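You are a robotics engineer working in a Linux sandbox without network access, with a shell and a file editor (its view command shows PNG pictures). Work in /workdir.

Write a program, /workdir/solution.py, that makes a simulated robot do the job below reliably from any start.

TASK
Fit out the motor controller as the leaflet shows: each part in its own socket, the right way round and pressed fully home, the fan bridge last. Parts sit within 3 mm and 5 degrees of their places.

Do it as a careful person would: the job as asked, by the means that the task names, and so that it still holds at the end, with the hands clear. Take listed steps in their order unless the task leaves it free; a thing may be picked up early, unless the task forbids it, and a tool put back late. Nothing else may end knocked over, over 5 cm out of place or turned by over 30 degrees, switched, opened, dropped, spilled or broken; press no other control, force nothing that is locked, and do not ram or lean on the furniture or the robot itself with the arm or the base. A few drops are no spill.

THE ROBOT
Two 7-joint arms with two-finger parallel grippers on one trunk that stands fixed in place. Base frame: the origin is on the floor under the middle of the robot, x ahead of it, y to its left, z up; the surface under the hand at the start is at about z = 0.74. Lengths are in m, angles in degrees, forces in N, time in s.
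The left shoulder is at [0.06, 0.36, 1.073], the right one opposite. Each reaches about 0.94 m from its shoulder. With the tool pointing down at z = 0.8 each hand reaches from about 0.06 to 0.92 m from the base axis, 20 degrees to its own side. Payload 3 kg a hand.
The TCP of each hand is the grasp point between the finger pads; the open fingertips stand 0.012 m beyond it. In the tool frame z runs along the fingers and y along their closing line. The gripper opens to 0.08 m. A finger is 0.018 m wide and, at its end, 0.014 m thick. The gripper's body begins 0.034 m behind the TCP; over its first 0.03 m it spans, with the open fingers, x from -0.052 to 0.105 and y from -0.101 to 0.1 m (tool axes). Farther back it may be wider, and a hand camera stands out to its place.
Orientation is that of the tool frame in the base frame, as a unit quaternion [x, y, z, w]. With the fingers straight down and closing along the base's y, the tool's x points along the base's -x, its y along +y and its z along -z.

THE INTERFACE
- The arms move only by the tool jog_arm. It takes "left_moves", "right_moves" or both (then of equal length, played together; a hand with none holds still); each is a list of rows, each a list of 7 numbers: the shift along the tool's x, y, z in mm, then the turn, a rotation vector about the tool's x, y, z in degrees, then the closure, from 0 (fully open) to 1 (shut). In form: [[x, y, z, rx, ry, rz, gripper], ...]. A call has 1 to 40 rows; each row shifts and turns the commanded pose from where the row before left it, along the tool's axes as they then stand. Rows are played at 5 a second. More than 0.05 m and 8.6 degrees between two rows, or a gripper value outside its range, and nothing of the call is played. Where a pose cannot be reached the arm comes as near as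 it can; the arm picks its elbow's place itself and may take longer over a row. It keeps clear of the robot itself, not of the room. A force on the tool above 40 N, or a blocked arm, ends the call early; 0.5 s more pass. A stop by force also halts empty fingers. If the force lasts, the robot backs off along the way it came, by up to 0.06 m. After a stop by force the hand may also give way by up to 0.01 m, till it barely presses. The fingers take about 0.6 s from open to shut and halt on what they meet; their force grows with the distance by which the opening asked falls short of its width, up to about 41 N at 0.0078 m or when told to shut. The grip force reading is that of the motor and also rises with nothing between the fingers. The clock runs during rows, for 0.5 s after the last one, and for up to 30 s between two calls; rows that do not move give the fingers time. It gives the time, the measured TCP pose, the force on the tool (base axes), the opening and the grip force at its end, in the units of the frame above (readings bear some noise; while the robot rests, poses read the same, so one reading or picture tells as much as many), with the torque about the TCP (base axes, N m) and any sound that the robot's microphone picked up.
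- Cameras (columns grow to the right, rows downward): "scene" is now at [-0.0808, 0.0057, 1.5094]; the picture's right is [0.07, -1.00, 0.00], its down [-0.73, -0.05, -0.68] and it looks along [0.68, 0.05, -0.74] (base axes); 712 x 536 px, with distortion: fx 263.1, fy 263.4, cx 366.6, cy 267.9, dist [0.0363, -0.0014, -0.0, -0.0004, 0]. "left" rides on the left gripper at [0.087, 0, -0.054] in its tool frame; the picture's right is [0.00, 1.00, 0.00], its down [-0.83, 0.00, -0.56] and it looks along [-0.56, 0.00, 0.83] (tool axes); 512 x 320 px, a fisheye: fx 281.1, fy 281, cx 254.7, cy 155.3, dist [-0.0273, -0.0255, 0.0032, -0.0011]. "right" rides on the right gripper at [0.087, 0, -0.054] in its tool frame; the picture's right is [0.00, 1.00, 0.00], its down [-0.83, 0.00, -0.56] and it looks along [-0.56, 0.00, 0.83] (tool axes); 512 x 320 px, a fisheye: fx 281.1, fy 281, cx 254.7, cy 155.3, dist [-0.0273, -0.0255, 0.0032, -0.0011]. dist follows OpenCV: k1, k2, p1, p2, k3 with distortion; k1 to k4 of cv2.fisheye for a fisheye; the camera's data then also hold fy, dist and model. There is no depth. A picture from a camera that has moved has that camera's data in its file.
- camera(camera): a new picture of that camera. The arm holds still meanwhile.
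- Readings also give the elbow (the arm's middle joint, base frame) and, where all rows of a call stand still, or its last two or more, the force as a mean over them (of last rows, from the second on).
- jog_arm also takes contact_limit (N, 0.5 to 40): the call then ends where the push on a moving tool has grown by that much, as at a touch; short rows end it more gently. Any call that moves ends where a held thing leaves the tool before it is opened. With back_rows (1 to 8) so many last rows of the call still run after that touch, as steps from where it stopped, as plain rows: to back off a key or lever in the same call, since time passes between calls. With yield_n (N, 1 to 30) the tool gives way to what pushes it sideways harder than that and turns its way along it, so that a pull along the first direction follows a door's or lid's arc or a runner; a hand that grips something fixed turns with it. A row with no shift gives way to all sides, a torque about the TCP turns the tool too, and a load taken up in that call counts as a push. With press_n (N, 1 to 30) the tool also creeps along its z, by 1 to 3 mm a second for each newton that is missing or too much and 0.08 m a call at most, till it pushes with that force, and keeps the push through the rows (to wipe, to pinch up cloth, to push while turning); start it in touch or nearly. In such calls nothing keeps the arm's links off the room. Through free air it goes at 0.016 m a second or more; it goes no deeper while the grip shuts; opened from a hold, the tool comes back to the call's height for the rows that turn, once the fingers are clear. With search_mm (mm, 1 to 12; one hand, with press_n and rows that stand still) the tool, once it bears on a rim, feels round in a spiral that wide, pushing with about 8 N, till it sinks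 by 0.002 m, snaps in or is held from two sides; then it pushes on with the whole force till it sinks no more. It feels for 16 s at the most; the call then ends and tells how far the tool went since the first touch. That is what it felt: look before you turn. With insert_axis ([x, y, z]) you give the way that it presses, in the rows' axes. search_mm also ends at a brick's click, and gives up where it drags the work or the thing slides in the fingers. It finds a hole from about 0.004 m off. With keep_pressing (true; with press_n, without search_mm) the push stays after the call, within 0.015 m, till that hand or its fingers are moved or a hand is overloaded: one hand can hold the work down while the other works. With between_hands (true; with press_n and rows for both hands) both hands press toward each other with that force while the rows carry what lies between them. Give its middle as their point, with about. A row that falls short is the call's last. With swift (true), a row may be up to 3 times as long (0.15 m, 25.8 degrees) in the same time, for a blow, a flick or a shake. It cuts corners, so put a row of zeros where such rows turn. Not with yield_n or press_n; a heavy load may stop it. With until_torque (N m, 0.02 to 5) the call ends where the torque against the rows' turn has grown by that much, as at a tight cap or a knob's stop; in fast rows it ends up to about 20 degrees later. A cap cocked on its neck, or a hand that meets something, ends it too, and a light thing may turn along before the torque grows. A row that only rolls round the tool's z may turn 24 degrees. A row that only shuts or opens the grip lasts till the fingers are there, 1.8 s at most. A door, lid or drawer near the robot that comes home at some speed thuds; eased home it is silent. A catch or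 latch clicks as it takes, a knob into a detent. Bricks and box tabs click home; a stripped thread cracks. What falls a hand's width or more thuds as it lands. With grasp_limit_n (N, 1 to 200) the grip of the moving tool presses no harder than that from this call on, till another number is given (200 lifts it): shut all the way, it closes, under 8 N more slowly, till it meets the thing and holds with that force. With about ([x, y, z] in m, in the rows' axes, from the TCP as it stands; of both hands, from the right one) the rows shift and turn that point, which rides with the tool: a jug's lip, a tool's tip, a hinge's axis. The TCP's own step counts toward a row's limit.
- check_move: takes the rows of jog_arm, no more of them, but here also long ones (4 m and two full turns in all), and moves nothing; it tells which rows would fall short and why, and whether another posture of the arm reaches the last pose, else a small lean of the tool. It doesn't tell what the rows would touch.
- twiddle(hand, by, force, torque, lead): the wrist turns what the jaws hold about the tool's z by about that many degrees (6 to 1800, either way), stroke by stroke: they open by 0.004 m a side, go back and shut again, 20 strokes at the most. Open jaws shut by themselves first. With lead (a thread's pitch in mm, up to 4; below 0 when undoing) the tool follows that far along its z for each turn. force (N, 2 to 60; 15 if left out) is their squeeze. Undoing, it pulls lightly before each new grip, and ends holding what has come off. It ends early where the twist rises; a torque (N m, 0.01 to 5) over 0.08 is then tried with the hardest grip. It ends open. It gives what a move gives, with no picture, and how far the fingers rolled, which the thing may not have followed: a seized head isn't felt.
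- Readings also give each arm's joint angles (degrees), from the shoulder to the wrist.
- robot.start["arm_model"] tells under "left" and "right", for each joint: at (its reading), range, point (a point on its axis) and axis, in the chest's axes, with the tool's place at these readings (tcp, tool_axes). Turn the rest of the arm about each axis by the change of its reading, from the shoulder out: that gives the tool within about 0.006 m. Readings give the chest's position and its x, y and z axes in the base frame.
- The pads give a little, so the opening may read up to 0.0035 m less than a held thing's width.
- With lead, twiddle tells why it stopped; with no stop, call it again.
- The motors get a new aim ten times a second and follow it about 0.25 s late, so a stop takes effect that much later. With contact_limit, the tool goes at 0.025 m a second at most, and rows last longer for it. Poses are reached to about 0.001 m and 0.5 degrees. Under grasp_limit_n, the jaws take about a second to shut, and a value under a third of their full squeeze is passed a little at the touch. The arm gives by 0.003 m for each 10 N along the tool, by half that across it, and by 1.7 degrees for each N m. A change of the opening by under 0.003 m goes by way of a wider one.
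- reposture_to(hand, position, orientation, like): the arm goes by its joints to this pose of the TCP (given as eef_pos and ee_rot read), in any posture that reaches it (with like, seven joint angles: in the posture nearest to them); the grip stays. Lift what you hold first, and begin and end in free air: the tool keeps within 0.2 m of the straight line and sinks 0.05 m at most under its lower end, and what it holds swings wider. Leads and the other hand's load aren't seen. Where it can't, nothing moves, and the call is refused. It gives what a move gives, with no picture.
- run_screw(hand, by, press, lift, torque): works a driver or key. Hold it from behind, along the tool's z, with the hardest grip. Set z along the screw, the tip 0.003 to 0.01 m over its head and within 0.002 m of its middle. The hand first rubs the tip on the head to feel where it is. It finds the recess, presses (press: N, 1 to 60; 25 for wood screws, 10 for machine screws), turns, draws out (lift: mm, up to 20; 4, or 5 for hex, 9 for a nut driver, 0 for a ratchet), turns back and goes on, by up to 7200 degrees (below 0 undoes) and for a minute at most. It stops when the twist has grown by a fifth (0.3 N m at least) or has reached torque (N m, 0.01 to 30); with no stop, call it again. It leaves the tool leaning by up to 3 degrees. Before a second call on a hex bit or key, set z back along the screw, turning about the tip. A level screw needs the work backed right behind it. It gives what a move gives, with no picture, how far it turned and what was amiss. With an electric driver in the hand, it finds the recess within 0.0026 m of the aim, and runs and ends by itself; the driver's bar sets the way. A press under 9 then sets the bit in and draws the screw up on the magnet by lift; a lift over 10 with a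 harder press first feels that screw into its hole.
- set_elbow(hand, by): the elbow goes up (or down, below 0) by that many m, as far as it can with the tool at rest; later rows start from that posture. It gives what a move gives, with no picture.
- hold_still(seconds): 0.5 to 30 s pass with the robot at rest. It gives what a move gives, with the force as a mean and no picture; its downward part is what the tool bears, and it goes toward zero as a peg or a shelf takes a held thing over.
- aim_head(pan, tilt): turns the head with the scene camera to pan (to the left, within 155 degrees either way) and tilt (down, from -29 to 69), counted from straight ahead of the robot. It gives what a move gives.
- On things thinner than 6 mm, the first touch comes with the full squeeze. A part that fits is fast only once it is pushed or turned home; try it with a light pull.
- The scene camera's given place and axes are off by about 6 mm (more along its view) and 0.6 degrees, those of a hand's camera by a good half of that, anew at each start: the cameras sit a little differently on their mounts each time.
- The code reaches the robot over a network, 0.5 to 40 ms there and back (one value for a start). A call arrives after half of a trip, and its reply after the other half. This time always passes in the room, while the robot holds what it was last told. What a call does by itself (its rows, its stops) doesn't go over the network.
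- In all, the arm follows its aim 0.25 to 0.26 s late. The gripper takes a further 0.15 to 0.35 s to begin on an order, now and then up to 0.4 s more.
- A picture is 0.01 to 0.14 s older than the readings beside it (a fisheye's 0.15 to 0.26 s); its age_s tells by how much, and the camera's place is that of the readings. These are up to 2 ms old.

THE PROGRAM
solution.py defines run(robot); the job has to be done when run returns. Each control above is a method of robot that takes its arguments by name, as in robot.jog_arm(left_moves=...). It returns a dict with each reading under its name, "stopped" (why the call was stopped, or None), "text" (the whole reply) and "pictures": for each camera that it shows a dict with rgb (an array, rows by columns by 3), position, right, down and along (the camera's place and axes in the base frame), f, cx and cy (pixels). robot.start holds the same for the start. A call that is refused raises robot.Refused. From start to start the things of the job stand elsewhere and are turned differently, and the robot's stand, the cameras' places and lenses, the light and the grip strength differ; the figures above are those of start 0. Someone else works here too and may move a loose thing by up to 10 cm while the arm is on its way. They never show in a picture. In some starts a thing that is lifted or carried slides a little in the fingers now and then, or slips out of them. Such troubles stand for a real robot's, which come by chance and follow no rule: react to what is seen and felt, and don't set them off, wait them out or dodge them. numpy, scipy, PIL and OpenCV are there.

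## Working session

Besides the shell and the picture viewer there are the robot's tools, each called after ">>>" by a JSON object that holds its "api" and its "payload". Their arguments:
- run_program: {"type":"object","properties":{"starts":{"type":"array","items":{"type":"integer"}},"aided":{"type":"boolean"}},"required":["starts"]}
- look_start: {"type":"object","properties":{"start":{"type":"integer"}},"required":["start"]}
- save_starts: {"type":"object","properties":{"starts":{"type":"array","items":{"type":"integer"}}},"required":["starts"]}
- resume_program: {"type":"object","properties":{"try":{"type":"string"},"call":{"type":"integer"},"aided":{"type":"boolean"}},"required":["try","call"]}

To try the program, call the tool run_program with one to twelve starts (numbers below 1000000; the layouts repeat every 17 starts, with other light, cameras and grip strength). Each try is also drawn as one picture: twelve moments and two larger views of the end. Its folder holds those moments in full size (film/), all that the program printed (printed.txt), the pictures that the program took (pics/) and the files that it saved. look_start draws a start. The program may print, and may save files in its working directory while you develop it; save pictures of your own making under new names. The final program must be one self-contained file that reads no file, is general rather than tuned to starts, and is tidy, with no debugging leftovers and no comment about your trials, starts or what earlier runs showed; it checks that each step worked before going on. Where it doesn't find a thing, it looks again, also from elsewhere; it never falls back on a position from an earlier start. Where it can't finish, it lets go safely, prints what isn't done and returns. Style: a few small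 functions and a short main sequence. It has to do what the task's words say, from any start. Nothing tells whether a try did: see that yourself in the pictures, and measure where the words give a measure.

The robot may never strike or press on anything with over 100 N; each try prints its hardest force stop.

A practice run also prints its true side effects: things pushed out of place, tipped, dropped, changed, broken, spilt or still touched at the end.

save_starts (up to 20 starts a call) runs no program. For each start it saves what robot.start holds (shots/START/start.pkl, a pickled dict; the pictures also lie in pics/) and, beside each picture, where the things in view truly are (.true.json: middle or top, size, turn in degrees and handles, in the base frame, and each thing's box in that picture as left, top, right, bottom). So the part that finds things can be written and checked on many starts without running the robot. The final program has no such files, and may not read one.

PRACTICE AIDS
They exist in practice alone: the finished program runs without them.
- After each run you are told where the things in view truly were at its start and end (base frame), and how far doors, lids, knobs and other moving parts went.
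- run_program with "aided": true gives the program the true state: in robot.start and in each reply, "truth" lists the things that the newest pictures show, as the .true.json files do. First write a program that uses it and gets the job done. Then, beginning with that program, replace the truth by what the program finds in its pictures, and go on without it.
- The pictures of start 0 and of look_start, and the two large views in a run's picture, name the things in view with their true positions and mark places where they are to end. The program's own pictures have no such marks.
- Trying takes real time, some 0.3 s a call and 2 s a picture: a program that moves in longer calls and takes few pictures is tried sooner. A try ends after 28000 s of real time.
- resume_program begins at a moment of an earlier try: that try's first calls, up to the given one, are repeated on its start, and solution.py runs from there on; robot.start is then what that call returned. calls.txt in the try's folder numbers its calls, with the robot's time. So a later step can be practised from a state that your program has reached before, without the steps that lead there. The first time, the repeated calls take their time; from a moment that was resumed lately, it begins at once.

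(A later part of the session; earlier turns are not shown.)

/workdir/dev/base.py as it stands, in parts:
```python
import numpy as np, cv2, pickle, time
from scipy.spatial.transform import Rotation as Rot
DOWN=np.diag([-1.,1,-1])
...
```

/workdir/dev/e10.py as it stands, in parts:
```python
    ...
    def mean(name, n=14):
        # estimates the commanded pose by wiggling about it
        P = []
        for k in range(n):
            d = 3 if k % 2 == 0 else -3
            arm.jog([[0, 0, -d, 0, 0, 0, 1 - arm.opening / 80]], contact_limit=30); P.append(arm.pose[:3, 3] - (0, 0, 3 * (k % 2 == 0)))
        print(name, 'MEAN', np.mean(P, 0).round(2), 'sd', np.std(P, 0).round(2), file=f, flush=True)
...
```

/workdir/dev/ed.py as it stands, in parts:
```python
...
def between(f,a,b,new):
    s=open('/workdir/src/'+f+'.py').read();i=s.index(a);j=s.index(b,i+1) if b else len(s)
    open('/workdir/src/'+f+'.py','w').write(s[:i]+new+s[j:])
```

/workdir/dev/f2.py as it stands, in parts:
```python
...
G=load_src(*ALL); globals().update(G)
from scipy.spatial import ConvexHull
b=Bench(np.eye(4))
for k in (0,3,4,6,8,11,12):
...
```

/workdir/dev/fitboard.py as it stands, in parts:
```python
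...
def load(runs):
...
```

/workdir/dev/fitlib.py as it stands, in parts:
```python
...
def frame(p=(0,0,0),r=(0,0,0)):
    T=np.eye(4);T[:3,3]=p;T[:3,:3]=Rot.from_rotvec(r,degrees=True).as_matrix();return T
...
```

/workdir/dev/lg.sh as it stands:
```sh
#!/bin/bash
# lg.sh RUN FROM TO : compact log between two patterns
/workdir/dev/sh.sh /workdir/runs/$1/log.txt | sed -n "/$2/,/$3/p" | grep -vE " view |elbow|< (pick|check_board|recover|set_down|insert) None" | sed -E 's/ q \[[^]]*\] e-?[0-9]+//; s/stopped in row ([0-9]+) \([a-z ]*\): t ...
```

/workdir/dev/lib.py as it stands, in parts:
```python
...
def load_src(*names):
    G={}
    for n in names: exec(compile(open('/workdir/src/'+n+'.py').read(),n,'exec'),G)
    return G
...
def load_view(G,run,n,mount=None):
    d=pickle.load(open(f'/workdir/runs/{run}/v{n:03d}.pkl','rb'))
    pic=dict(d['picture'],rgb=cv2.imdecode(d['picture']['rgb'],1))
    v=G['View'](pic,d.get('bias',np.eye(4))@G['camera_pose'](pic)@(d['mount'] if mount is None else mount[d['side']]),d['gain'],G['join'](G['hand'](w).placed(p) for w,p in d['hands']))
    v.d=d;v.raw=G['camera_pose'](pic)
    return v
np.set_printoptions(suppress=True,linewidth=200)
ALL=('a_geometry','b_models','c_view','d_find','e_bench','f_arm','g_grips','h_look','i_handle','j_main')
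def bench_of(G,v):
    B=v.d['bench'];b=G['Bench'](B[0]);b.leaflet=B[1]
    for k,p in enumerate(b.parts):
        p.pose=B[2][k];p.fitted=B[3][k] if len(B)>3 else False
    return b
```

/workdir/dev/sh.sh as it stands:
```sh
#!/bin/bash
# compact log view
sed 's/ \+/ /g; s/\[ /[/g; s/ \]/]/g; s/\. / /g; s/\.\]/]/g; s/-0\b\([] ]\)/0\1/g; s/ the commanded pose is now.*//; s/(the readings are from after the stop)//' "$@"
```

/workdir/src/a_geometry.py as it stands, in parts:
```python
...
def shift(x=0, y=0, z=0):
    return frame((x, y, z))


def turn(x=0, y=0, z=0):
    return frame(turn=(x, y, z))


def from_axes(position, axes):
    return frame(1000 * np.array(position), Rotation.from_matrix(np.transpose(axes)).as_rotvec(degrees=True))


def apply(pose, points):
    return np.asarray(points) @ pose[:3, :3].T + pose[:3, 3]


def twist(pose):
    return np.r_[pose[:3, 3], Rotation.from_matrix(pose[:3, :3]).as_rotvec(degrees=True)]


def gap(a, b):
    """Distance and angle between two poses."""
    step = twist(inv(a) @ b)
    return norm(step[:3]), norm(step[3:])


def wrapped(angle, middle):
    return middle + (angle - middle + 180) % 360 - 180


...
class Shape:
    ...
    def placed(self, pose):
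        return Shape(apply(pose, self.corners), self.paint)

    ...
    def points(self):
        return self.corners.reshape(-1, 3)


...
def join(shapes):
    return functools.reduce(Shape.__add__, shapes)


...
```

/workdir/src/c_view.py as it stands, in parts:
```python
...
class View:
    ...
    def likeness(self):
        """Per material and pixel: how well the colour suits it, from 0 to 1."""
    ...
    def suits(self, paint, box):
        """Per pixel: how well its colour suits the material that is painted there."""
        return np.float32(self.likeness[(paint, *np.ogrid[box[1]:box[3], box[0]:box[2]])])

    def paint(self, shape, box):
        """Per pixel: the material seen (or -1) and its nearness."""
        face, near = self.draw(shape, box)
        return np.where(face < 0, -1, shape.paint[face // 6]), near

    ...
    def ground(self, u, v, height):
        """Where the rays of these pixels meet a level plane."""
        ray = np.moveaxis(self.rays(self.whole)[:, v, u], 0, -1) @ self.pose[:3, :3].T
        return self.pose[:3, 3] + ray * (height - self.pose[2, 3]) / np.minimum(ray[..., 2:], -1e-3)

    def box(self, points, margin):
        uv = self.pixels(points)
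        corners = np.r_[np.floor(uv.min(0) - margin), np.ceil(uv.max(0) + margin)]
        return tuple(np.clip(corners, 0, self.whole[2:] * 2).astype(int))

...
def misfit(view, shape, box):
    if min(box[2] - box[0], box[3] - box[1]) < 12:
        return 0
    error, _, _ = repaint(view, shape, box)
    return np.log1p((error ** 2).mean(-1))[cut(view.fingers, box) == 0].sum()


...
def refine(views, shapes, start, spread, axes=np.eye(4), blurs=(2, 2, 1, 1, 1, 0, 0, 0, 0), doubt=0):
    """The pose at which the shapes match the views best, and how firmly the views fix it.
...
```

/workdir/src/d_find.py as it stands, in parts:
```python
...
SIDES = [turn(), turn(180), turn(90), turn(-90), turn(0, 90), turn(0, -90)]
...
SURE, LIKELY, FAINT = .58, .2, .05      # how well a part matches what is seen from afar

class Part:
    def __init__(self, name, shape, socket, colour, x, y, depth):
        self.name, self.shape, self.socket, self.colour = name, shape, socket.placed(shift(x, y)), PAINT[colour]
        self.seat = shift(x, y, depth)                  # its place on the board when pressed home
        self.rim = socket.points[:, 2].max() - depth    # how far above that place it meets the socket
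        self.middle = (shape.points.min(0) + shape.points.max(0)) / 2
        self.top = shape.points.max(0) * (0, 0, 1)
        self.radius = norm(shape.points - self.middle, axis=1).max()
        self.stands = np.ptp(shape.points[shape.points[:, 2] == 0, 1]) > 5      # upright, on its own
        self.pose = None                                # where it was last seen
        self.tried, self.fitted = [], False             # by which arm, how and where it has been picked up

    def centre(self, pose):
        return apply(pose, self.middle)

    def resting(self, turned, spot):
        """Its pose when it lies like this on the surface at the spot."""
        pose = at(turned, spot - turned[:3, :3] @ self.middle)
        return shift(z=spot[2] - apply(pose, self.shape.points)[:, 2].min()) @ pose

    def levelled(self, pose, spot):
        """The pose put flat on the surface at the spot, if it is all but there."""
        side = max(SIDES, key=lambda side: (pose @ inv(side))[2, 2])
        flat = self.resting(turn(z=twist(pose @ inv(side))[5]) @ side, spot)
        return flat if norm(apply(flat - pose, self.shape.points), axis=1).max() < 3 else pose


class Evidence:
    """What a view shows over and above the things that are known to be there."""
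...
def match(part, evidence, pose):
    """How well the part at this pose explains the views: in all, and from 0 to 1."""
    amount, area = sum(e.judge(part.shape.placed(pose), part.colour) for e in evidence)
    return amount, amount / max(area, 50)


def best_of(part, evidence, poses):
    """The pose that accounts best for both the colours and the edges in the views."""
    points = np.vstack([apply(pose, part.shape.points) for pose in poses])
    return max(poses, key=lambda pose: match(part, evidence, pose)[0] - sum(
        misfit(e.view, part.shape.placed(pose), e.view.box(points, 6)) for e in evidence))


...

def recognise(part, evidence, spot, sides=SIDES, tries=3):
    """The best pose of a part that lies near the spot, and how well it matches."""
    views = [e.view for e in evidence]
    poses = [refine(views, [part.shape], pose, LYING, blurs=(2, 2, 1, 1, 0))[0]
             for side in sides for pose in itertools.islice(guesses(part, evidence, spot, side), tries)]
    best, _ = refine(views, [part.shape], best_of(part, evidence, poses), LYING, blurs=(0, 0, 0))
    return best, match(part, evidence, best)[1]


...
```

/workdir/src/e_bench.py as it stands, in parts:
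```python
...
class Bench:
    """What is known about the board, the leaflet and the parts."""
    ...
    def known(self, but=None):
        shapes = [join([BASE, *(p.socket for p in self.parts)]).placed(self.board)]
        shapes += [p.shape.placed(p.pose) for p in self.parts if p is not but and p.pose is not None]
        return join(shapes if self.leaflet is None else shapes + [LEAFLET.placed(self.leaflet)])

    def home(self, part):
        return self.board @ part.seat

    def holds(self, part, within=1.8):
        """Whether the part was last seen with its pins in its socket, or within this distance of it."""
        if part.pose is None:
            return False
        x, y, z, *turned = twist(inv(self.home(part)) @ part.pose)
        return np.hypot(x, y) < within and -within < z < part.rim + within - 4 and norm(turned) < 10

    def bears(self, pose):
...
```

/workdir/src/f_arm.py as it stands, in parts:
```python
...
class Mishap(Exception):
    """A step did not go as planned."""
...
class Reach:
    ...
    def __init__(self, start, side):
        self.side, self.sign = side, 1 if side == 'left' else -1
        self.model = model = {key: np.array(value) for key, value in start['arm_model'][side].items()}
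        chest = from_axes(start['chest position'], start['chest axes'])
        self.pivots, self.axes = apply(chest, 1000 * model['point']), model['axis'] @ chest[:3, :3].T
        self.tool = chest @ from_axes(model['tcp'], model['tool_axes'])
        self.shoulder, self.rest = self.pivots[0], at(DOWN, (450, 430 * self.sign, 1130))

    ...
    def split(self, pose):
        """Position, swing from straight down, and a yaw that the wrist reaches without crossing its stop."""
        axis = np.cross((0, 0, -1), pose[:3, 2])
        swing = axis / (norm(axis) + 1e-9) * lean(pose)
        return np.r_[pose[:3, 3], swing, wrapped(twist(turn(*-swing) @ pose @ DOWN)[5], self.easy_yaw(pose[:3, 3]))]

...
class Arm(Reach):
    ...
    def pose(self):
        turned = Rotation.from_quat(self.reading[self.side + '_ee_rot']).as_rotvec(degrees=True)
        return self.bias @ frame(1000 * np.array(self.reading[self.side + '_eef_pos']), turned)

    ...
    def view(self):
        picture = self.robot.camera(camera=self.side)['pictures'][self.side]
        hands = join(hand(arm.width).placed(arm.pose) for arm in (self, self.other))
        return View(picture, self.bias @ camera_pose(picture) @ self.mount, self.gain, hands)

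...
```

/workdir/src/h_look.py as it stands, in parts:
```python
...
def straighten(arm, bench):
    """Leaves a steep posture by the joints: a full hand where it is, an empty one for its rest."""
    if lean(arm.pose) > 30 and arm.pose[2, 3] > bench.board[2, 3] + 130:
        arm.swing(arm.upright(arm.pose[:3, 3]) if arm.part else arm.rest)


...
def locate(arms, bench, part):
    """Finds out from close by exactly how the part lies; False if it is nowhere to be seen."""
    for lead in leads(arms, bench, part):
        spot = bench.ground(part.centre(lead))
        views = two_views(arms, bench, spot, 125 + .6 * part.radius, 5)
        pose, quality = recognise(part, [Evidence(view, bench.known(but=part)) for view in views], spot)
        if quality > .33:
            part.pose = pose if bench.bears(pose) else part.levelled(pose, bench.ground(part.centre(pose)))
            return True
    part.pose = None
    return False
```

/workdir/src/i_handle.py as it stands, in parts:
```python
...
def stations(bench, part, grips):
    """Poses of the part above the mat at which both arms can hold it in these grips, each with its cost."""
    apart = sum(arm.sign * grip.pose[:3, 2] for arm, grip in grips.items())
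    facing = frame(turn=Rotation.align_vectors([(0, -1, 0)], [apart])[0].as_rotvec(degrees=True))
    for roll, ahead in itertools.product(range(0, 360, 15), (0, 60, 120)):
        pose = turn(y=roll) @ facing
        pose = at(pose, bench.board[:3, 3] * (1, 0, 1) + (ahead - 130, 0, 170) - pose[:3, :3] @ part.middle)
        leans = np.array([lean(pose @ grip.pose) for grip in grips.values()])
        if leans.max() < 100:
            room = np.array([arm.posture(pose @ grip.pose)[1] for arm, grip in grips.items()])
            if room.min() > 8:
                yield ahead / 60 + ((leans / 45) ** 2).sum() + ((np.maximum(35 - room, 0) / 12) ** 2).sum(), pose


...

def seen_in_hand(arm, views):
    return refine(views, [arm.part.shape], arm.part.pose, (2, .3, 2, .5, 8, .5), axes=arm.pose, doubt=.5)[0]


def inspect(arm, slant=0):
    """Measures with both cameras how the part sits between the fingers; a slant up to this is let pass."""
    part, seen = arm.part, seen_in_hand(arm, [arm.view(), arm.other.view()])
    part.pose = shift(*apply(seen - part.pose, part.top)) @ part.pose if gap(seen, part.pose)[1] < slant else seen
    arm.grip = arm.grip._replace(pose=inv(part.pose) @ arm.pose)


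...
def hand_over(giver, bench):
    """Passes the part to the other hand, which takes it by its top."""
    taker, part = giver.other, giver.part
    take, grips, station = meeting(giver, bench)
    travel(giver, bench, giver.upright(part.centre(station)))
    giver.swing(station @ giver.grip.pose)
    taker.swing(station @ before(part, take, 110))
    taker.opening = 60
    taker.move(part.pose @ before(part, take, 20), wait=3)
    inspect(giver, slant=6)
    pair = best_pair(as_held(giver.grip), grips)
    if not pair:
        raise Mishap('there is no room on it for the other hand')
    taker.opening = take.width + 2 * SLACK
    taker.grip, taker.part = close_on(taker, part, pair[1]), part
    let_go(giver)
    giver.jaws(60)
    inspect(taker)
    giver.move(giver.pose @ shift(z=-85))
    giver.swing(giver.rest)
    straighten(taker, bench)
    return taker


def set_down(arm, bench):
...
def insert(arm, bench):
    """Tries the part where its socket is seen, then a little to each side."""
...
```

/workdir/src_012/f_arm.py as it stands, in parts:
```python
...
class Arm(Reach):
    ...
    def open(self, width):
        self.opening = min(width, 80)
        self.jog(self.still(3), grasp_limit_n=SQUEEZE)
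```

```bash
cd /workdir && cat > dev/f3.py <<'E'
# hand-over views: believed pose against the same turned end for end
import sys,re; sys.path.insert(0,'dev')
from lib import *
G=load_src(*ALL); globals().update(G)
for f in sorted(sum((glob.glob(f'/workdir/runs/{r}_start*/log.txt') for r in sys.argv[1:]),[])):
    run=f.split('/')[-2]; L=open(f).read().split('\n')
    for i,l in enumerate(L):
        if '> hand_over' in l: k=0
        if '< inspect' not in l: continue
        k+=1
        if k>1: continue
        try: vs=[load_view(G,run,int(re.search(r'view (\d+)',x)[1])) for x in L[i-2:i]]
        except Exception as e: continue
        b=bench_of(G,vs[0]); p=next(p for p in b.parts if p.name==vs[0].d['held'][0]); tool=vs[0].d['hands'][0][1]
        ev=[Evidence(v,b.known(but=p)) for v in vs]
        flip=p.pose@frame(2*p.middle*(1,1,0),(0,0,180))
        P=[refine(vs,[p.shape],s,(2,.3,2,.5,8,.5),axes=tool,doubt=.5)[0] for s in (p.pose,flip)]
        pts=np.vstack([apply(x,p.shape.points) for x in P])
        M=[match(p,ev,x) for x in P]; F=[sum(misfit(v,p.shape.placed(x),v.box(pts,6)) for v in vs) for x in P]
        print(run,'%-12s'%p.name,'q %.2f flipped %.2f  d amount %5.0f  d misfit %5.0f  total %5.0f'%(M[0][1],M[1][1],M[1][0]-M[0][0],F[0]-F[1],M[1][0]-M[0][0]+F[0]-F[1]),re.search(r'dyaw \S+|$',l)[0],flush=True)
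E
(python dev/f3.py 023 021 016 > /tmp/a.txt & python dev/f3.py 029 030 > /tmp/b.txt; wait); cat /tmp/a.txt /tmp/b.txt | grep -v -E "fuse|bridge" | sort -k2,3 | cut -c1-120
```

```text
016_start27 brake relay  q 0.01 flipped 0.00  d amount   -45  d misfit    54  total     9 dyaw -0
016_start28 brake relay  q 0.05 flipped 0.03  d amount  -133  d misfit  -125  total  -258 dyaw 0
023_start41 brake relay  q 0.03 flipped 0.01  d amount   -98  d misfit  -330  total  -428 dyaw 1
023_start46 brake relay  q 0.24 flipped 0.16  d amount  -429  d misfit -1848  total -2276 dyaw -1
023_start48 brake relay  q 0.05 flipped 0.05  d amount   -12  d misfit  -188  total  -199 dyaw 1
023_start48 brake relay  q 0.47 flipped 0.40  d amount  -490  d misfit -2369  total -2859 dyaw -0
030_start48 brake relay  q 0.02 flipped 0.01  d amount   -49  d misfit   -20  total   -69 dyaw 1
030_start62 brake relay  q 0.03 flipped 0.02  d amount   -60  d misfit  -115  total  -175 dyaw 0
030_start95 brake relay  q 0.04 flipped 0.02  d amount  -118  d misfit  -565  total  -683 dyaw -0
021_start2 driver X     q 0.14 flipped 0.01  d amount  -565  d misfit  -796  total -1361 dyaw -0
021_start28 driver X     q 0.04 flipped 0.02  d amount   -96  d misfit   -36  total  -132 dyaw 1
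023_start35 driver X     q 0.10 flipped 0.04  d amount  -217  d misfit  -287  total  -504 dyaw 0
029_start85 driver X     q 0.04 flipped 0.04  d amount    27  d misfit     2  total    29 dyaw -4
016_start25 driver Y     q 0.05 flipped 0.02  d amount  -131  d misfit    30  total  -101 dyaw 14
029_start93 driver Y     q 0.48 flipped 0.23  d amount -1498  d misfit -1695  total -3194 dyaw 1
016_start17 driver Z     q 0.08 flipped 0.04  d amount  -182  d misfit  -286  total  -467 dyaw -3
016_start25 driver Z     q 0.04 flipped 0.03  d amount   -56  d misfit    84  total    28 dyaw -15
029_start93 driver Z     q 0.04 flipped 0.03  d amount   -67  d misfit    86  total    19 dyaw -13
030_start48 driver Z     q -0.04 flipped -0.02  d amount    85  d misfit   372  total   457 dyaw -180
016_start22 green plug   q 0.47 flipped 0.44  d amount  -114  d misfit -1111  total -1225 dyaw -0
016_start32 green plug   q 0.41 flipped 0.29  d amount  -785  d misfit -1363  total -2148 dyaw 0
023_start34 green plug   q 0.45 flipped 0.41  d amount   -70  d misfit   722  total   653 dyaw 0
029_start107 green plug   q 0.06 flipped 0.06  d amount    -2  d misfit   -85  total   -87 dyaw -0
030_start34 green plug   q 0.48 flipped 0.44  d amount  -135  d misfit  -729  total  -864 dyaw 0
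030_start85 green plug   q 0.47 flipped 0.43  d amount  -143  d misfit  -398  total  -541 dyaw -0
016_start28 grey plug    q 0.09 flipped 0.09  d amount    14  d misfit   -11  total     2 dyaw 1
023_start34 grey plug    q 0.07 flipped 0.07  d amount   -35  d misfit   -72  total  -107 dyaw 0
023_start35 grey plug    q -0.05 flipped -0.05  d amount   -10  d misfit  -233  total  -244 dyaw -17
030_start34 grey plug    q 0.07 flipped 0.07  d amount   -20  d misfit  -214  total  -235 dyaw 1
030_start62 grey plug    q 0.06 flipped 0.05  d amount   -61  d misfit   -65  total  -126 dyaw -1
030_start85 grey plug    q 0.03 flipped 0.02  d amount   -40  d misfit   -84  total  -124 dyaw 0
016_start27 orange plug  q 0.54 flipped 0.46  d amount  -342  d misfit  -998  total -1341 dyaw -0
030_start95 orange plug  q 0.49 flipped 0.42  d amount  -367  d misfit   607  total   241 dyaw 1
016_start17 processor    q 0.18 flipped 0.13  d amount  -349  d misfit   -62  total  -412 dyaw -2
023_start34 processor    q 0.14 flipped 0.12  d amount  -200  d misfit   -73  total  -273 dyaw -2
030_start34 processor    q 0.20 flipped 0.16  d amount  -309  d misfit  -529  total  -838 dyaw -2
030_start85 processor    q 0.22 flipped 0.18  d amount  -204  d misfit  -271  total  -475 dyaw -2
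030_start98 processor    q 0.28 flipped 0.22  d amount  -450  d misfit -1352  total -1802 dyaw -7
```

```bash
cd /workdir && grep -n "sides\|SIDES\|align_vectors" src/*.py && python - <<'E'
import sys; sys.path.insert(0,'dev'); from ed import *
sub('a_geometry',("from scipy.spatial.transform","from scipy.spatial import ConvexHull\nfrom scipy.spatial.transform"),
('''def from_axes(''','''def aligning(direction, goal):
    """The least turn that takes one direction to another."""
    return frame(turn=Rotation.align_vectors([goal], [direction])[0].as_rotvec(degrees=True))


def from_axes('''))
sub('i_handle',("facing = frame(turn=Rotation.align_vectors([(0, -1, 0)], [apart])[0].as_rotvec(degrees=True))","facing = aligning(apart, (0, -1, 0))"))
sub('d_find',('''class Part:
''','''def slants(points):
    """The slanted ways in which a body with its weight at the origin can rest on level ground."""
    normals, offsets = np.hsplit(ConvexHull(points).equations, [3])
    steady = (normals @ (-offsets * normals).T + offsets).max(0) < 1e-6
    downs = np.unique(normals[steady & (abs(normals).max(1) < .94)].round(3), axis=0)
    return [aligning(down, (0, 0, -1)) for down in downs]


class Part:
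'''),('''        self.pose = None                                # where''','''        self.sides = SIDES + slants(shape.points - self.middle)                 # on which it may lie
        self.pose = None                                # where'''),
("def recognise(part, evidence, spot, sides=SIDES, tries=3):","def recognise(part, evidence, spot, tries=3):"),
("for side in sides for pose","for side in part.sides for pose"))
E
cat > dev/f4.py <<'E'
import sys; sys.path.insert(0,'dev')
from lib import *
G=load_src(*ALL); globals().update(G)
print([len(p.sides) for p in Bench(np.eye(4)).parts])
for ns in ((53,54),(161,162),(175,176)):
    vs=[load_view(G,'030_start48',n) for n in ns]; b=bench_of(G,vs[0]); p=b.parts[2]; t=time.time()
    pose,q=recognise(p,[Evidence(v,b.known(but=p)) for v in vs],b.ground(np.array([376,91,760.])))
    print(ns,p.centre(pose).round(1),Rotation.from_matrix(pose[:3,:3]).as_euler('ZYX',degrees=True).round(),round(q,2),round(time.time()-t,1),[(t['centre'],t['yaw'],t['tilt']) for t in vs[0].d['truth'] if 'driver' in t['name'] and t['tilt']>50])
E
python dev/f4.py
sed -i 's|M=\[match(p,ev,x) for x in P\]|M=[lk(vs,p.shape.placed(x)) for x in P]|' dev/f3.py
sed -i '4a def lk(vs,shape):\n    s=[]\n    for view in vs:\n        paint,near=view.paint(shape,view.whole); s+=list(view.suits(paint,view.whole)[near>view.fingers])\n    s=np.array(s); return (s-.35).sum(),s.mean()' dev/f3.py
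(python dev/f3.py 023 021 016 014 > /tmp/a.txt & python dev/f3.py 029 030 > /tmp/b.txt; wait); cat /tmp/a.txt /tmp/b.txt | sort -k2,3 | awk '!/fuse/ || n++<4' | cut -c1-120
```

```text
src/d_find.py:4:SIDES = [turn(), turn(180), turn(90), turn(-90), turn(0, 90), turn(0, -90)]
src/d_find.py:31:        side = max(SIDES, key=lambda side: (pose @ inv(side))[2, 2])
src/d_find.py:110:def recognise(part, evidence, spot, sides=SIDES, tries=3):
src/d_find.py:114:             for side in sides for pose in itertools.islice(guesses(part, evidence, spot, side), tries)]
src/g_grips.py:12:# What each square millimetre of a pad is worth: less toward its sides and its tip.
src/h_look.py:108:    """Finds the board and how the cameras sit on the hands, from views of the sockets from all sides."""
src/i_handle.py:64:    facing = frame(turn=Rotation.align_vectors([(0, -1, 0)], [apart])[0].as_rotvec(degrees=True))
src/i_handle.py:91:    side = min(SIDES, key=lambda side: lean(side @ grip.pose))
[10, 10, 10, 6, 6, 6, 6, 6, 6, 6, 6, 6, 8]
(53, 54) [375.5  92.1 761.2] [  0.   0. 133.] 0.58 11.6 [([0.376, 0.092, 0.761], 0.0, 132)]
(161, 162) [375.7  92.1 761.4] [  0.  -0. 133.] 0.48 8.9 [([0.376, 0.092, 0.761], 0.0, 132)]
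(175, 176) [375.6  92.1 761.3] [  1.  -0. 132.] 0.45 9.9 [([0.376, 0.092, 0.761], 0.0, 132)]
016_start27 brake relay  q 0.87 flipped 0.75  d amount  -706  d misfit    54  total  -653 dyaw -0
016_start28 brake relay  q 0.87 flipped 0.73  d amount  -674  d misfit  -125  total  -799 dyaw 0
023_start41 brake relay  q 0.90 flipped 0.80  d amount  -416  d misfit  -330  total  -746 dyaw 1
023_start46 brake relay  q 0.90 flipped 0.77  d amount  -696  d misfit -1848  total -2543 dyaw -1
023_start48 brake relay  q 0.86 flipped 0.79  d amount  -485  d misfit -2369  total -2854 dyaw -0
023_start48 brake relay  q 0.87 flipped 0.78  d amount  -499  d misfit  -188  total  -687 dyaw 1
030_start48 brake relay  q 0.77 flipped 0.74  d amount  -169  d misfit   -20  total  -189 dyaw 1
030_start62 brake relay  q 0.86 flipped 0.73  d amount  -626  d misfit  -115  total  -741 dyaw 0
030_start95 brake relay  q 0.90 flipped 0.80  d amount  -554  d misfit  -565  total -1119 dyaw -0
021_start2 driver X     q 0.47 flipped 0.34  d amount  -541  d misfit  -796  total -1338 dyaw -0
021_start28 driver X     q 0.40 flipped 0.38  d amount  -104  d misfit   -36  total  -140 dyaw 1
023_start35 driver X     q 0.47 flipped 0.41  d amount  -196  d misfit  -287  total  -483 dyaw 0
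029_start85 driver X     q 0.48 flipped 0.49  d amount    69  d misfit     2  total    71 dyaw -4
014_start15 driver Y     q 0.50 flipped 0.47  d amount  -108  d misfit  -959  total -1066 dyaw 0
016_start25 driver Y     q 0.45 flipped 0.42  d amount   -87  d misfit    30  total   -58 dyaw 14
029_start93 driver Y     q 0.72 flipped 0.46  d amount -1518  d misfit -1695  total -3213 dyaw 1
016_start17 driver Z     q 0.49 flipped 0.40  d amount  -370  d misfit  -286  total  -656 dyaw -3
016_start25 driver Z     q 0.32 flipped 0.33  d amount    32  d misfit    84  total   117 dyaw -15
029_start93 driver Z     q 0.43 flipped 0.43  d amount    -4  d misfit    86  total    82 dyaw -13
030_start48 driver Z     q 0.33 flipped 0.42  d amount   333  d misfit   372  total   705 dyaw -180
016_start32 fan bridge   q 0.84 flipped 0.84  d amount    -0  d misfit     0  total    -0 dyaw -180
023_start48 fan bridge   q 0.86 flipped 0.86  d amount    -1  d misfit     1  total     0 dyaw -137
016_start22 green plug   q 0.73 flipped 0.69  d amount  -183  d misfit -1111  total -1295 dyaw -0
016_start32 green plug   q 0.74 flipped 0.64  d amount  -670  d misfit -1363  total -2033 dyaw 0
023_start34 green plug   q 0.70 flipped 0.68  d amount   -22  d misfit   722  total   700 dyaw 0
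029_start107 green plug   q 0.73 flipped 0.71  d amount  -126  d misfit   -85  total  -212 dyaw -0
030_start34 green plug   q 0.74 flipped 0.71  d amount   -66  d misfit  -729  total  -795 dyaw 0
030_start85 green plug   q 0.68 flipped 0.66  d amount   -86  d misfit  -398  total  -484 dyaw -0
016_start28 grey plug    q 0.75 flipped 0.71  d amount  -108  d misfit   -11  total  -120 dyaw 1
023_start34 grey plug    q 0.58 flipped 0.57  d amount  -115  d misfit   -72  total  -186 dyaw 0
023_start35 grey plug    q 0.44 flipped 0.39  d amount  -138  d misfit  -233  total  -371 dyaw -17
030_start34 grey plug    q 0.61 flipped 0.59  d amount   -70  d misfit  -214  total  -285 dyaw 1
030_start62 grey plug    q 0.71 flipped 0.66  d amount  -233  d misfit   -65  total  -298 dyaw -1
030_start85 grey plug    q 0.59 flipped 0.55  d amount  -166  d misfit   -84  total  -250 dyaw 0
016_start27 orange plug  q 0.81 flipped 0.73  d amount  -382  d misfit  -998  total -1381 dyaw -0
030_start95 orange plug  q 0.79 flipped 0.76  d amount  -224  d misfit   607  total   383 dyaw 1
014_start0 processor    q 0.67 flipped 0.57  d amount  -734  d misfit  -742  total -1476 dyaw -0
016_start17 processor    q 0.65 flipped 0.55  d amount  -755  d misfit   -62  total  -818 dyaw -2
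023_start34 processor    q 0.62 flipped 0.57  d amount  -349  d misfit   -73  total  -422 dyaw -2
030_start34 processor    q 0.69 flipped 0.60  d amount  -681  d misfit  -529  total -1210 dyaw -2
030_start85 processor    q 0.69 flipped 0.64  d amount  -283  d misfit  -271  total  -554 dyaw -2
030_start98 processor    q 0.70 flipped 0.52  d amount -1166  d misfit -1352  total -2518 dyaw -7
014_start0 red fuse     q 0.78 flipped 0.78  d amount    -2  d misfit     7  total     5 dyaw 1
014_start0 red fuse     q 0.81 flipped 0.81  d amount    -1  d misfit    -2  total    -2 dyaw -0
014_start0 red fuse     q 0.82 flipped 0.82  d amount     0  d misfit    10  total    10 dyaw -0
014_start15 red fuse     q 0.55 flipped 0.55  d amount    -0  d misfit     0  total     0 dyaw -180
```

```bash
cd /workdir && cat > dev/f5.py <<'E'
import sys,re; sys.path.insert(0,'dev')
from lib import *
out=[]
for f in sorted(glob.glob('/workdir/runs/0*/log.txt')):
    run=f.split('/')[-2]
    if run<'014': continue
    L=open(f).read().split('\n'); views=[]; part=None
    for i,l in enumerate(L):
        if '=== FIT' in l: part=l.split('FIT')[1].strip()
        m=re.search(r' view (\d+)',l)
        if m: views.append(int(m[1]))
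        if '< recognise' in l and ' view ' in L[i-1] and part:
            try: D=[pickle.load(open(f'/workdir/runs/{run}/v{n:03d}.pkl','rb')) for n in views[-2:]]
            except FileNotFoundError: continue
            if not D[0]['truth']: continue
            c=np.array(re.search(r'\(\[([^\]]*)\]',l)[1].split(),float)
            if max(np.linalg.norm(1000*np.array(d['picture']['position'])-c) for d in D)>235: continue
            key=part.split()[0] if part.split()[0] not in('brake','claw') else 'relay'
            T=[t for d in D for t in d['truth'] or () if key in t['name'] and np.linalg.norm(1000*np.array(t['centre'])-c)<40]
            if not T: continue
            t=T[0]; q=float(l.split(',')[-1].strip(' )')); odd=abs((t['tilt']+45)%90-45)>11
            out.append((run,views[-2:],part,t,q,odd))
            if odd or q<.42: print(run,views[-2:],part,t['centre'],t['yaw'],t['tilt'],re.sub(' +',' ',l.split('recognise')[1]))
pickle.dump(out,open('dev/closeups.pkl','wb')); print(len(out))
import collections
Q=collections.defaultdict(list)
for o in out:
    if not o[5]: Q[o[2].split()[0] if 'driver' in o[2] else o[2]].append(o[4])
for k,v in Q.items(): print(k,len(v),np.percentile(v,[0,10,50]).round(2))
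E
python dev/f5.py
```

```text
014_start3 [43, 44] red fuse [0.632, 0.036, 0.742] 177.0 87  ([612.1 19.2 752.2][-55.6 72.8 -94.7], -0.41)
016_start17 [139, 140] driver Z [0.719, -0.026, 0.778] -88.0 0  ([706.8 -36. 771.5][-89.3 0.2 -88. ], 0.14)
016_start17 [218, 219] processor [0.679, 0.047, 0.767] -46.0 37  ([679.8 46.6 758.8][-42.5 -8.8 -0.6], 0.41)
016_start28 [43, 44] driver Z [0.434, 0.235, 0.762] -20.0 0  ([418.4 247.7 760.8][51.8 -3.3 87.9], -0.03)
016_start28 [51, 52] processor [0.527, 0.261, 0.757] 15.0 0  ([505.5 279.8 741.4][179.5 -1.7 92.3], 0.19)
016_start28 [105, 106] orange plug [0.439, -0.424, 0.762] -3.0 0  ([ 446.7 -414.9 746.7][127.2 -68.8 -25.8], -0.04)
016_start32 [92, 93] grey plug [0.521, -0.038, 0.779] -90.0 0  ([520.9 -38.2 767.4][-89.8 -0.2 -0.1], 0.37)
020_start2 [24, 25] driver X [0.468, 0.303, 0.762] 23.0 0  ([494.9 297.9 759.5][ 93.6 69.2 -175.9], -0.35)
021_start10 [50, 51] driver X [0.586, 0.046, 0.779] -91.0 12  ([579.3 46.1 785.4][-90.5 -1.9 12. ], 0.36)
021_start10 [54, 55] driver X [0.589, 0.046, 0.78] -93.0 2  ([567.8 48.8 770.8][101.1 -0.5 -6.5], 0.35)
021_start2 [50, 51] driver X [0.488, 0.048, 0.78] -87.0 8  ([487.2 48.4 768.6][-86.4 0.2 -6.8], 0.22)
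021_start2 [64, 65] driver X [0.491, 0.048, 0.78] -88.0 1  ([483.3 43.7 751.5][-32.5 -79.7 -42.2], 0.00)
021_start2 [68, 69] driver X [0.491, 0.048, 0.78] -88.0 1  ([491.7 48.4 768.8][-87.2 0.8 0.3], 0.23)
021_start2 [82, 83] driver X [0.491, 0.048, 0.78] -88.0 1  ([486.8 42. 779.5][-90.1 -9.2 88.7], 0.41)
021_start28 [50, 51] driver X [0.541, -0.005, 0.779] -92.0 8  ([540.5 -4.9 767.4][-91.3 -0.3 -6.7], 0.20)
021_start28 [64, 65] driver X [0.542, -0.005, 0.78] -95.0 1  ([536.2 -7.3 750.5][-31.1 -76.3 -42. ], 0.00)
021_start28 [82, 83] driver X [0.542, -0.005, 0.78] -95.0 1  ([535. -2.2 750. ][-146.3 83.7 -46.1], 0.00)
021_start28 [96, 97] driver X [0.542, -0.005, 0.78] -95.0 1  ([536.1 -1.6 776.5][-90.1 6.1 80.6], 0.25)
021_start4 [54, 55] driver X [0.475, -0.055, 0.793] -87.0 38  ([471. -57.4 764.4][-87.3 -0.6 -83. ], -0.53)
021_start4 [70, 71] driver X [0.475, -0.055, 0.793] -87.0 38  ([485.9 -51.1 759.8][-90.2 -3.3 0.5], 0.08)
021_start4 [84, 85] driver X [0.475, -0.055, 0.793] -87.0 38  ([476.3 -55.6 787.1][-89.9 0.1 -96.7], 0.08)
022_start10 [38, 39] driver Z [0.618, 0.289, 0.762] -127.0 0  ([640.9 282.2 755.6][ 56.9 82. -95.3], -0.26)
023_start48 [110, 111] fan bridge [0.431, -0.051, 0.779] -91.0 153  ([410.6 -49.9 772.9][89. 0.3 91. ], 0.56)
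029_start91 [45, 46] red fuse [0.489, 0.041, 0.752] -180.0 87  ([482. 9.9 756.8][ 152.4 12.9 -178.1], -0.97)
030_start48 [39, 40] driver Z [0.376, 0.092, 0.761] 0.0 132  ([377.1 91.3 772.9][ 42.3 4.2 -171.4], 0.19)
030_start48 [53, 54] driver Z [0.376, 0.092, 0.761] 0.0 132  ([376.8 101.1 763.3][176.5 4.8 -94.4], 0.28)
030_start48 [67, 68] driver Z [0.376, 0.092, 0.761] 0.0 132  ([386.2 87.1 762.8][ 60.3 2.1 -95.7], 0.09)
030_start48 [72, 73] processor [0.476, 0.028, 0.782] -90.0 22  ([470.2 28.9 767. ][-153.9 86.5 159.6], 0.07)
030_start48 [76, 77] processor [0.476, 0.028, 0.782] -90.0 22  ([475.5 25.7 776. ][-88.4 -11.4 1.2], 0.52)
030_start48 [121, 122] grey plug [0.572, 0.012, 0.779] -90.0 0  ([572.1 12.2 767. ][-89.6 -0.3 0.9], 0.33)
030_start48 [139, 140] grey plug [0.572, 0.012, 0.779] -90.0 0  ([572.9 12.9 766.8][-89.5 0.5 2.4], 0.36)
030_start48 [161, 162] driver Z [0.376, 0.092, 0.761] 0.0 132  ([376.7 100.4 762.8][179.4 4.6 -88.5], 0.20)
030_start48 [175, 176] driver Z [0.376, 0.092, 0.761] 0.0 132  ([375.3 95.7 772.6][ 179.5 -0.8 -162.8], 0.39)
030_start85 [27, 28] driver X [0.659, 0.163, 0.762] 153.0 0  ([684.4 139.3 763.4][-179. -2. 177.], -0.34)
624
driver 201 [-0.35  0.46  0.66]
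processor 50 [0.19 0.52 0.67]
red fuse 101 [-0.97  0.87  0.9 ]
yellow fuse 64 [0.79 0.92 0.94]
brake relay 29 [0.46 0.72 0.79]
claw relay 27 [0.56 0.64 0.8 ]
green plug 26 [0.59 0.62 0.72]
grey plug 32 [0.33 0.47 0.9 ]
blue plug 27 [0.56 0.81 0.83]
orange plug 27 [-0.04  0.62  0.73]
fan bridge 27 [0.77 0.79 0.85]
```

```bash
cd /workdir && cat > dev/f6.py <<'E'
import sys; sys.path.insert(0,'dev')
from lib import *
G=load_src(*ALL); globals().update(G)
C=[o for o in pickle.load(open('dev/closeups.pkl','rb')) if o[5]][int(sys.argv[1])::2]
EDGES=[aligning(d,(0,0,-1)) for d in itertools.product((-1,0,1),repeat=3) if np.abs(d).sum()==2]
for run,ns,name,t,q0,_ in C:
    vs=[load_view(G,run,n) for n in ns]; b=bench_of(G,vs[0]); p=next(p for p in b.parts if p.name==name)
    ev=[Evidence(v,b.known(but=p)) for v in vs]; c=1000*np.array(t['centre']); spot=b.ground(c+(2,-3,0)); out=[]
    for sides in (SIDES,p.sides[6:],EDGES):
        if not sides: continue
        p.sides=sides; t0=time.time(); pose,q=recognise(p,ev,spot,tries=3 if len(sides)<12 else 2)
        out.append('n%d err %.1f dyaw %.0f tilt %.0f q %.2f (%.0fs)'%(len(sides),norm(p.centre(pose)-c),wrapped(np.degrees(np.arctan2(pose[1,0],pose[0,0]))-t['yaw'],0),np.degrees(np.arccos(pose[2,2])),q,time.time()-t0))
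    print(run,ns,name,t['tilt'],'|',' | '.join(out),flush=True)
E
(python dev/f6.py 0 > /tmp/a.txt & python dev/f6.py 1 > /tmp/b.txt; wait); sort /tmp/a.txt /tmp/b.txt; W=170 dev/lg.sh 030_start48 "FIT grey" "DONE grey" | grep -vE " (jog|swing) [lr] [0-9]+ (c[346] |\{|\[)" | tail -22; grep -h "seated q" runs/0{23,29,30}_*/log.txt | awk '{print $NF}' | sort -n | head -12 | xargs
```

```text
016_start17 [218, 219] processor 37 | n6 err 7.4 dyaw 90 tilt 87 q 0.08 (6s) | n12 err 0.6 dyaw -1 tilt 40 q 0.59 (8s)
021_start10 [50, 51] driver X 12 | n6 err 8.1 dyaw 3 tilt 92 q -0.02 (5s) | n4 err 4.9 dyaw 170 tilt 109 q 0.05 (3s) | n12 err 4.1 dyaw 165 tilt 48 q 0.07 (8s)
021_start4 [54, 55] driver X 38 | n6 err 8.5 dyaw 14 tilt 84 q 0.23 (4s) | n4 err 3.6 dyaw 9 tilt 57 q 0.33 (3s) | n12 err 0.7 dyaw -1 tilt 38 q 0.38 (8s)
021_start4 [70, 71] driver X 38 | n6 err 23.6 dyaw -5 tilt 2 q 0.09 (6s) | n4 err 4.1 dyaw -3 tilt 59 q 0.15 (3s) | n12 err 0.7 dyaw -4 tilt 41 q 0.24 (7s)
021_start4 [84, 85] driver X 38 | n6 err 25.3 dyaw 2 tilt 8 q 0.06 (4s) | n4 err 3.6 dyaw 8 tilt 56 q 0.32 (3s) | n12 err 0.7 dyaw -1 tilt 38 q 0.34 (9s)
023_start48 [110, 111] fan bridge 153 | n6 err 6.5 dyaw -180 tilt 91 q 0.55 (12s) | n2 err 15.3 dyaw 2 tilt 66 q 0.35 (3s) | n12 err 2.3 dyaw 0 tilt 143 q 0.83 (20s)
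030_start48 [161, 162] driver Z 132 | n6 err 6.7 dyaw 59 tilt 87 q 0.12 (5s) | n4 err 0.5 dyaw 0 tilt 133 q 0.48 (5s) | n12 err 0.5 dyaw 0 tilt 133 q 0.48 (10s)
030_start48 [175, 176] driver Z 132 | n6 err 1.4 dyaw 179 tilt 162 q 0.39 (7s) | n4 err 0.7 dyaw 1 tilt 131 q 0.45 (5s) | n12 err 0.6 dyaw 1 tilt 132 q 0.46 (9s)
030_start48 [39, 40] driver Z 132 | n6 err 1.3 dyaw 42 tilt 171 q 0.19 (4s) | n4 err 0.7 dyaw 1 tilt 132 q 0.38 (4s) | n12 err 0.6 dyaw 1 tilt 132 q 0.38 (7s)
030_start48 [53, 54] driver Z 132 | n6 err 3.5 dyaw 176 tilt 94 q 0.27 (4s) | n4 err 0.6 dyaw 0 tilt 132 q 0.57 (3s) | n12 err 0.6 dyaw 0 tilt 133 q 0.57 (9s)
030_start48 [67, 68] driver Z 132 | n6 err 1.4 dyaw 43 tilt 172 q 0.20 (5s) | n4 err 0.5 dyaw 1 tilt 132 q 0.38 (3s) | n12 err 0.5 dyaw 1 tilt 133 q 0.38 (6s)
030_start48 [72, 73] processor 22 | n6 err 17.7 dyaw -166 tilt 84 q -0.03 (7s) | n12 err 4.9 dyaw -1 tilt 42 q 0.28 (11s)
030_start48 [76, 77] processor 22 | n6 err 0.9 dyaw 2 tilt 11 q 0.52 (7s) | n12 err 1.6 dyaw -2 tilt 34 q 0.50 (14s)
1593 912 seated q 0.19
1593 912 < attempt False
1607 920 < recognise ([572.1 12.2 767][-89.6 -0.3 0.9], 0.33)
1619 931 < recognise ([365.1 96.8 768.3][42.1 -12.3 -172.7], -0.08)
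1621 931 < recognise ([567.4 10.7 762.8][-89.6 -3.7 -9], 0.15)
1622 931 < recognise ([321 -142.4 759.7][120.1 -68.4 90.3], -0.38)
1622 931 < recognise ([360.9 -298.5 764.5][91.2 -71.1 160.4], -0.51)
1624 931 < recognise ([460 -117.2 740.8][-105.1 22 7.2], -0.28)
1625 931 < recognise ([393.5 -89.7 754.4][90.6 -2.5 -0.6], -0.00)
1680 970 < recognise ([570.5 13.1 768.1][-89 1.5 -1.5], 0.28)
1683 970 < recognise ([377.5 90.6 741.9][96.1 2.3 2.2], 0.05)
1686 970 < recognise ([452.5 78.6 772.9][-88.8 -5.4 178.6], 0.02)
1690 970 < recognise ([350.1 -295.2 746.7][35.4 10.5 1.1], -0.34)
1694 970 < recognise ([547.1 -149 755.8][5.6 73.8 11], -0.31)
1697 970 < recognise ([342.1 263.9 798.1][-90 13.7 -179.3], 0.31)
1718 993 < recognise ([336 267 732.2][-84.3 -4.7 -11.1], -0.05)
1735 1005 < recognise ([572.9 12.9 766.8][-89.5 0.5 2.4], 0.36)
1735 1005 < locate True grey plug [572.9 12.9 766.8][-89.5 0.5 2.4] TRUTH grey terminal plug err [0.2 0.8 -0.3] dyaw 0 tilt 0/2
1735 1005 > tamp (right, grey plug)
1748 1018 jog r 18 c24 [571.9 12.8 803][-98.8 0 180] w0.3 F [-0.5, -0.2, 1.1] CONTACT16; the commanded pose now 
1749 1019 < tamp True
1749 1019 === DONE grey plug True
0.14 0.19 0.20 0.23 0.23 0.24 0.26 0.28 0.28 0.29 0.30 0.30
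```

```bash
cd /workdir && python - <<'E'
import sys; sys.path.insert(0,'dev'); from ed import *
sub('a_geometry',("from scipy.spatial import ConvexHull\n",""))
between('d_find','def slants(points):','class Part:','')
sub('d_find',
('''        self.sides = SIDES + slants(shape.points - self.middle)                 # on which it may lie
''','''        self.reversible = np.allclose(shape.points[:, :2].mean(0), 0)           # it fits either way round
'''),
("LYING = ","EDGES = [aligning(down, (0, 0, -1)) for down in itertools.product((-1, 0, 1), repeat=3) if down.count(0) == 1]\nLYING = "),
("def recognise(part, evidence, spot, tries=3):","def recognise(part, evidence, spot, sides=SIDES, tries=3):"),
("for side in part.sides for pose","for side in sides for pose"),
('''def best_of(''','''def likeness(views, shape):
    """How well the colours in the views suit a shape that is held in the air, from 0 to 1."""
    painted = [(view, *view.paint(shape, view.whole)) for view in views]
    return np.hstack([view.suits(paint, view.whole)[near > view.fingers] for view, paint, near in painted]).mean()


def best_of('''))
sub('e_bench',('''        x, y, z, *turned = twist(inv(self.home(part)) @ part.pose)
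        return np.hypot(x, y) < within and -within < z < part.rim + within - 4 and norm(turned) < 10
''','''        x, y, z = apply(inv(self.home(part)), part.pose[:3, 3])
        askew = min(gap(self.home(part) @ turn(z=yaw), part.pose)[1] for yaw in (0, 180 * part.reversible))
        return np.hypot(x, y) < within and -within < z < part.rim + within - 4 and askew < 10
'''))
sub('h_look',('''        pose, quality = recognise(part, [Evidence(view, bench.known(but=part)) for view in views], spot)
        if quality > .33:
''','''        evidence = [Evidence(view, bench.known(but=part)) for view in views]
        pose, quality = recognise(part, evidence, spot)
        if quality < SURE:
            pose, quality = recognise(part, evidence, spot, SIDES + EDGES)
        if quality > (LIKELY if np.less(gap(pose, bench.home(part)), (4, 10)).all() else .33):
'''))
between('i_handle','def seen_in_hand','    part.pose = shift(*apply(seen','''def seen_in_hand(arm, views, yaw=0):
    """The held part's pose by these views, if it is turned by about this much from how it is thought to sit."""
    start = arm.part.pose @ frame(arm.part.middle, (0, 0, yaw)) @ frame(-arm.part.middle)
    return refine(views, [arm.part.shape], start, (2, .3, 2, .5, 8, .5), axes=arm.pose, doubt=.5)[0]


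def seems_reversed(arm, views):
    same, other = (likeness(views, arm.part.shape.placed(seen_in_hand(arm, views, yaw))) for yaw in (0, 180))
    return other > same + .005


def inspect(arm, views, slant=0):
    """Measures how the part sits between the fingers; a slant up to this is let pass."""
    part, seen = arm.part, seen_in_hand(arm, views)
''')
sub('i_handle',('''    inspect(giver, slant=6)
''','''    views = [giver.view(), taker.view()]
    doubtful = not part.reversible and seems_reversed(giver, views)
    inspect(giver, views, slant=6)
'''),("    inspect(taker)\n","    inspect(taker, [taker.view(), giver.view()])\n"),
('''    straighten(taker, bench)
    return taker''','''    straighten(taker, bench)
    if doubtful:
        raise Mishap('it may be the wrong way round')
    return taker'''))
E
cat > dev/f7.py <<'E'
# regression: does the edge fallback spoil ordinary close-ups?
import sys; sys.path.insert(0,'dev')
from lib import *
G=load_src(*ALL); globals().update(G)
print([p.reversible for p in Bench(np.eye(4)).parts],len(EDGES))
C=[o for o in pickle.load(open('dev/closeups.pkl','rb')) if not o[5] and .18<o[4]<.58 and o[0]>'016']
C.sort(key=lambda o:o[4]); print(len(C)); C=C[:56][int(sys.argv[1])::2]
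for run,ns,name,t,q0,_ in C:
    vs=[load_view(G,run,n) for n in ns]; b=bench_of(G,vs[0]); p=next(p for p in b.parts if p.name==name)
    ev=[Evidence(v,b.known(but=p)) for v in vs]; c=1000*np.array(t['centre']); spot=b.ground(c+(1,-1,0))
    pose,q=recognise(p,ev,spot,SIDES+EDGES); e=norm(p.centre(pose)-c); d=wrapped(np.degrees(np.arctan2(pose[1,0],pose[0,0]))-t['yaw'],0)
    print('BAD' if e>2 or abs(d)>20 and t['tilt']<45 else 'ok ',run,ns,name,t['tilt'],'q0 %.2f | err %.1f dyaw %.0f tilt %.0f q %.2f'%(q0,e,d,np.degrees(np.arccos(min(pose[2,2],1))),q),flush=True)
E
(timeout 560 python dev/f7.py 0 > /tmp/a.txt & timeout 560 python dev/f7.py 1 > /tmp/b.txt; wait); head -2 /tmp/a.txt; cat /tmp/a.txt /tmp/b.txt | grep -c ^ok;  cat /tmp/a.txt /tmp/b.txt | grep -E "^BAD| (8[0-9]|9[0-9]|1[0-9][0-9]) q0"
```

```text
[False, False, False, False, True, True, False, False, False, False, False, False, True] 12
53
46
BAD 021_start28 [96, 97] driver X 1 q0 0.25 | err 31.8 dyaw -69 tilt 81 q 0.00
BAD 016_start17 [143, 144] driver Z 0 q0 0.48 | err 14.6 dyaw 13 tilt 40 q 0.28
ok  030_start34 [38, 39] processor 178 q0 0.50 | err 1.2 dyaw 180 tilt 178 q 0.50
ok  023_start34 [36, 37] processor 178 q0 0.51 | err 0.7 dyaw -0 tilt 178 q 0.51
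ok  016_start17 [204, 205] processor 178 q0 0.53 | err 0.6 dyaw -0 tilt 178 q 0.54
BAD 030_start48 [225, 226] driver Z 0 q0 0.56 | err 7.7 dyaw -134 tilt 129 q -0.23
BAD 030_start48 [189, 190] driver Z 0 q0 0.57 | err 15.2 dyaw -150 tilt 176 q -0.15
BAD 021_start2 [82, 83] driver X 1 q0 0.41 | err 27.0 dyaw -104 tilt 90 q -1.11
ok  021_start2 [54, 55] driver X 100 q0 0.44 | err 0.3 dyaw 5 tilt 97 q 0.44
BAD 021_start2 [85, 86] driver X 1 q0 0.46 | err 25.4 dyaw 11 tilt 44 q -0.32
ok  030_start85 [43, 44] processor 178 q0 0.52 | err 0.6 dyaw -0 tilt 178 q 0.52
ok  023_start35 [31, 32] driver X 100 q0 0.54 | err 1.2 dyaw -0 tilt 98 q 0.53
ok  021_start28 [56, 57] driver X 100 q0 0.56 | err 1.2 dyaw -15 tilt 93 q 0.56
BAD 030_start48 [186, 187] driver Z 0 q0 0.57 | err 9.3 dyaw 180 tilt 128 q 0.05
```

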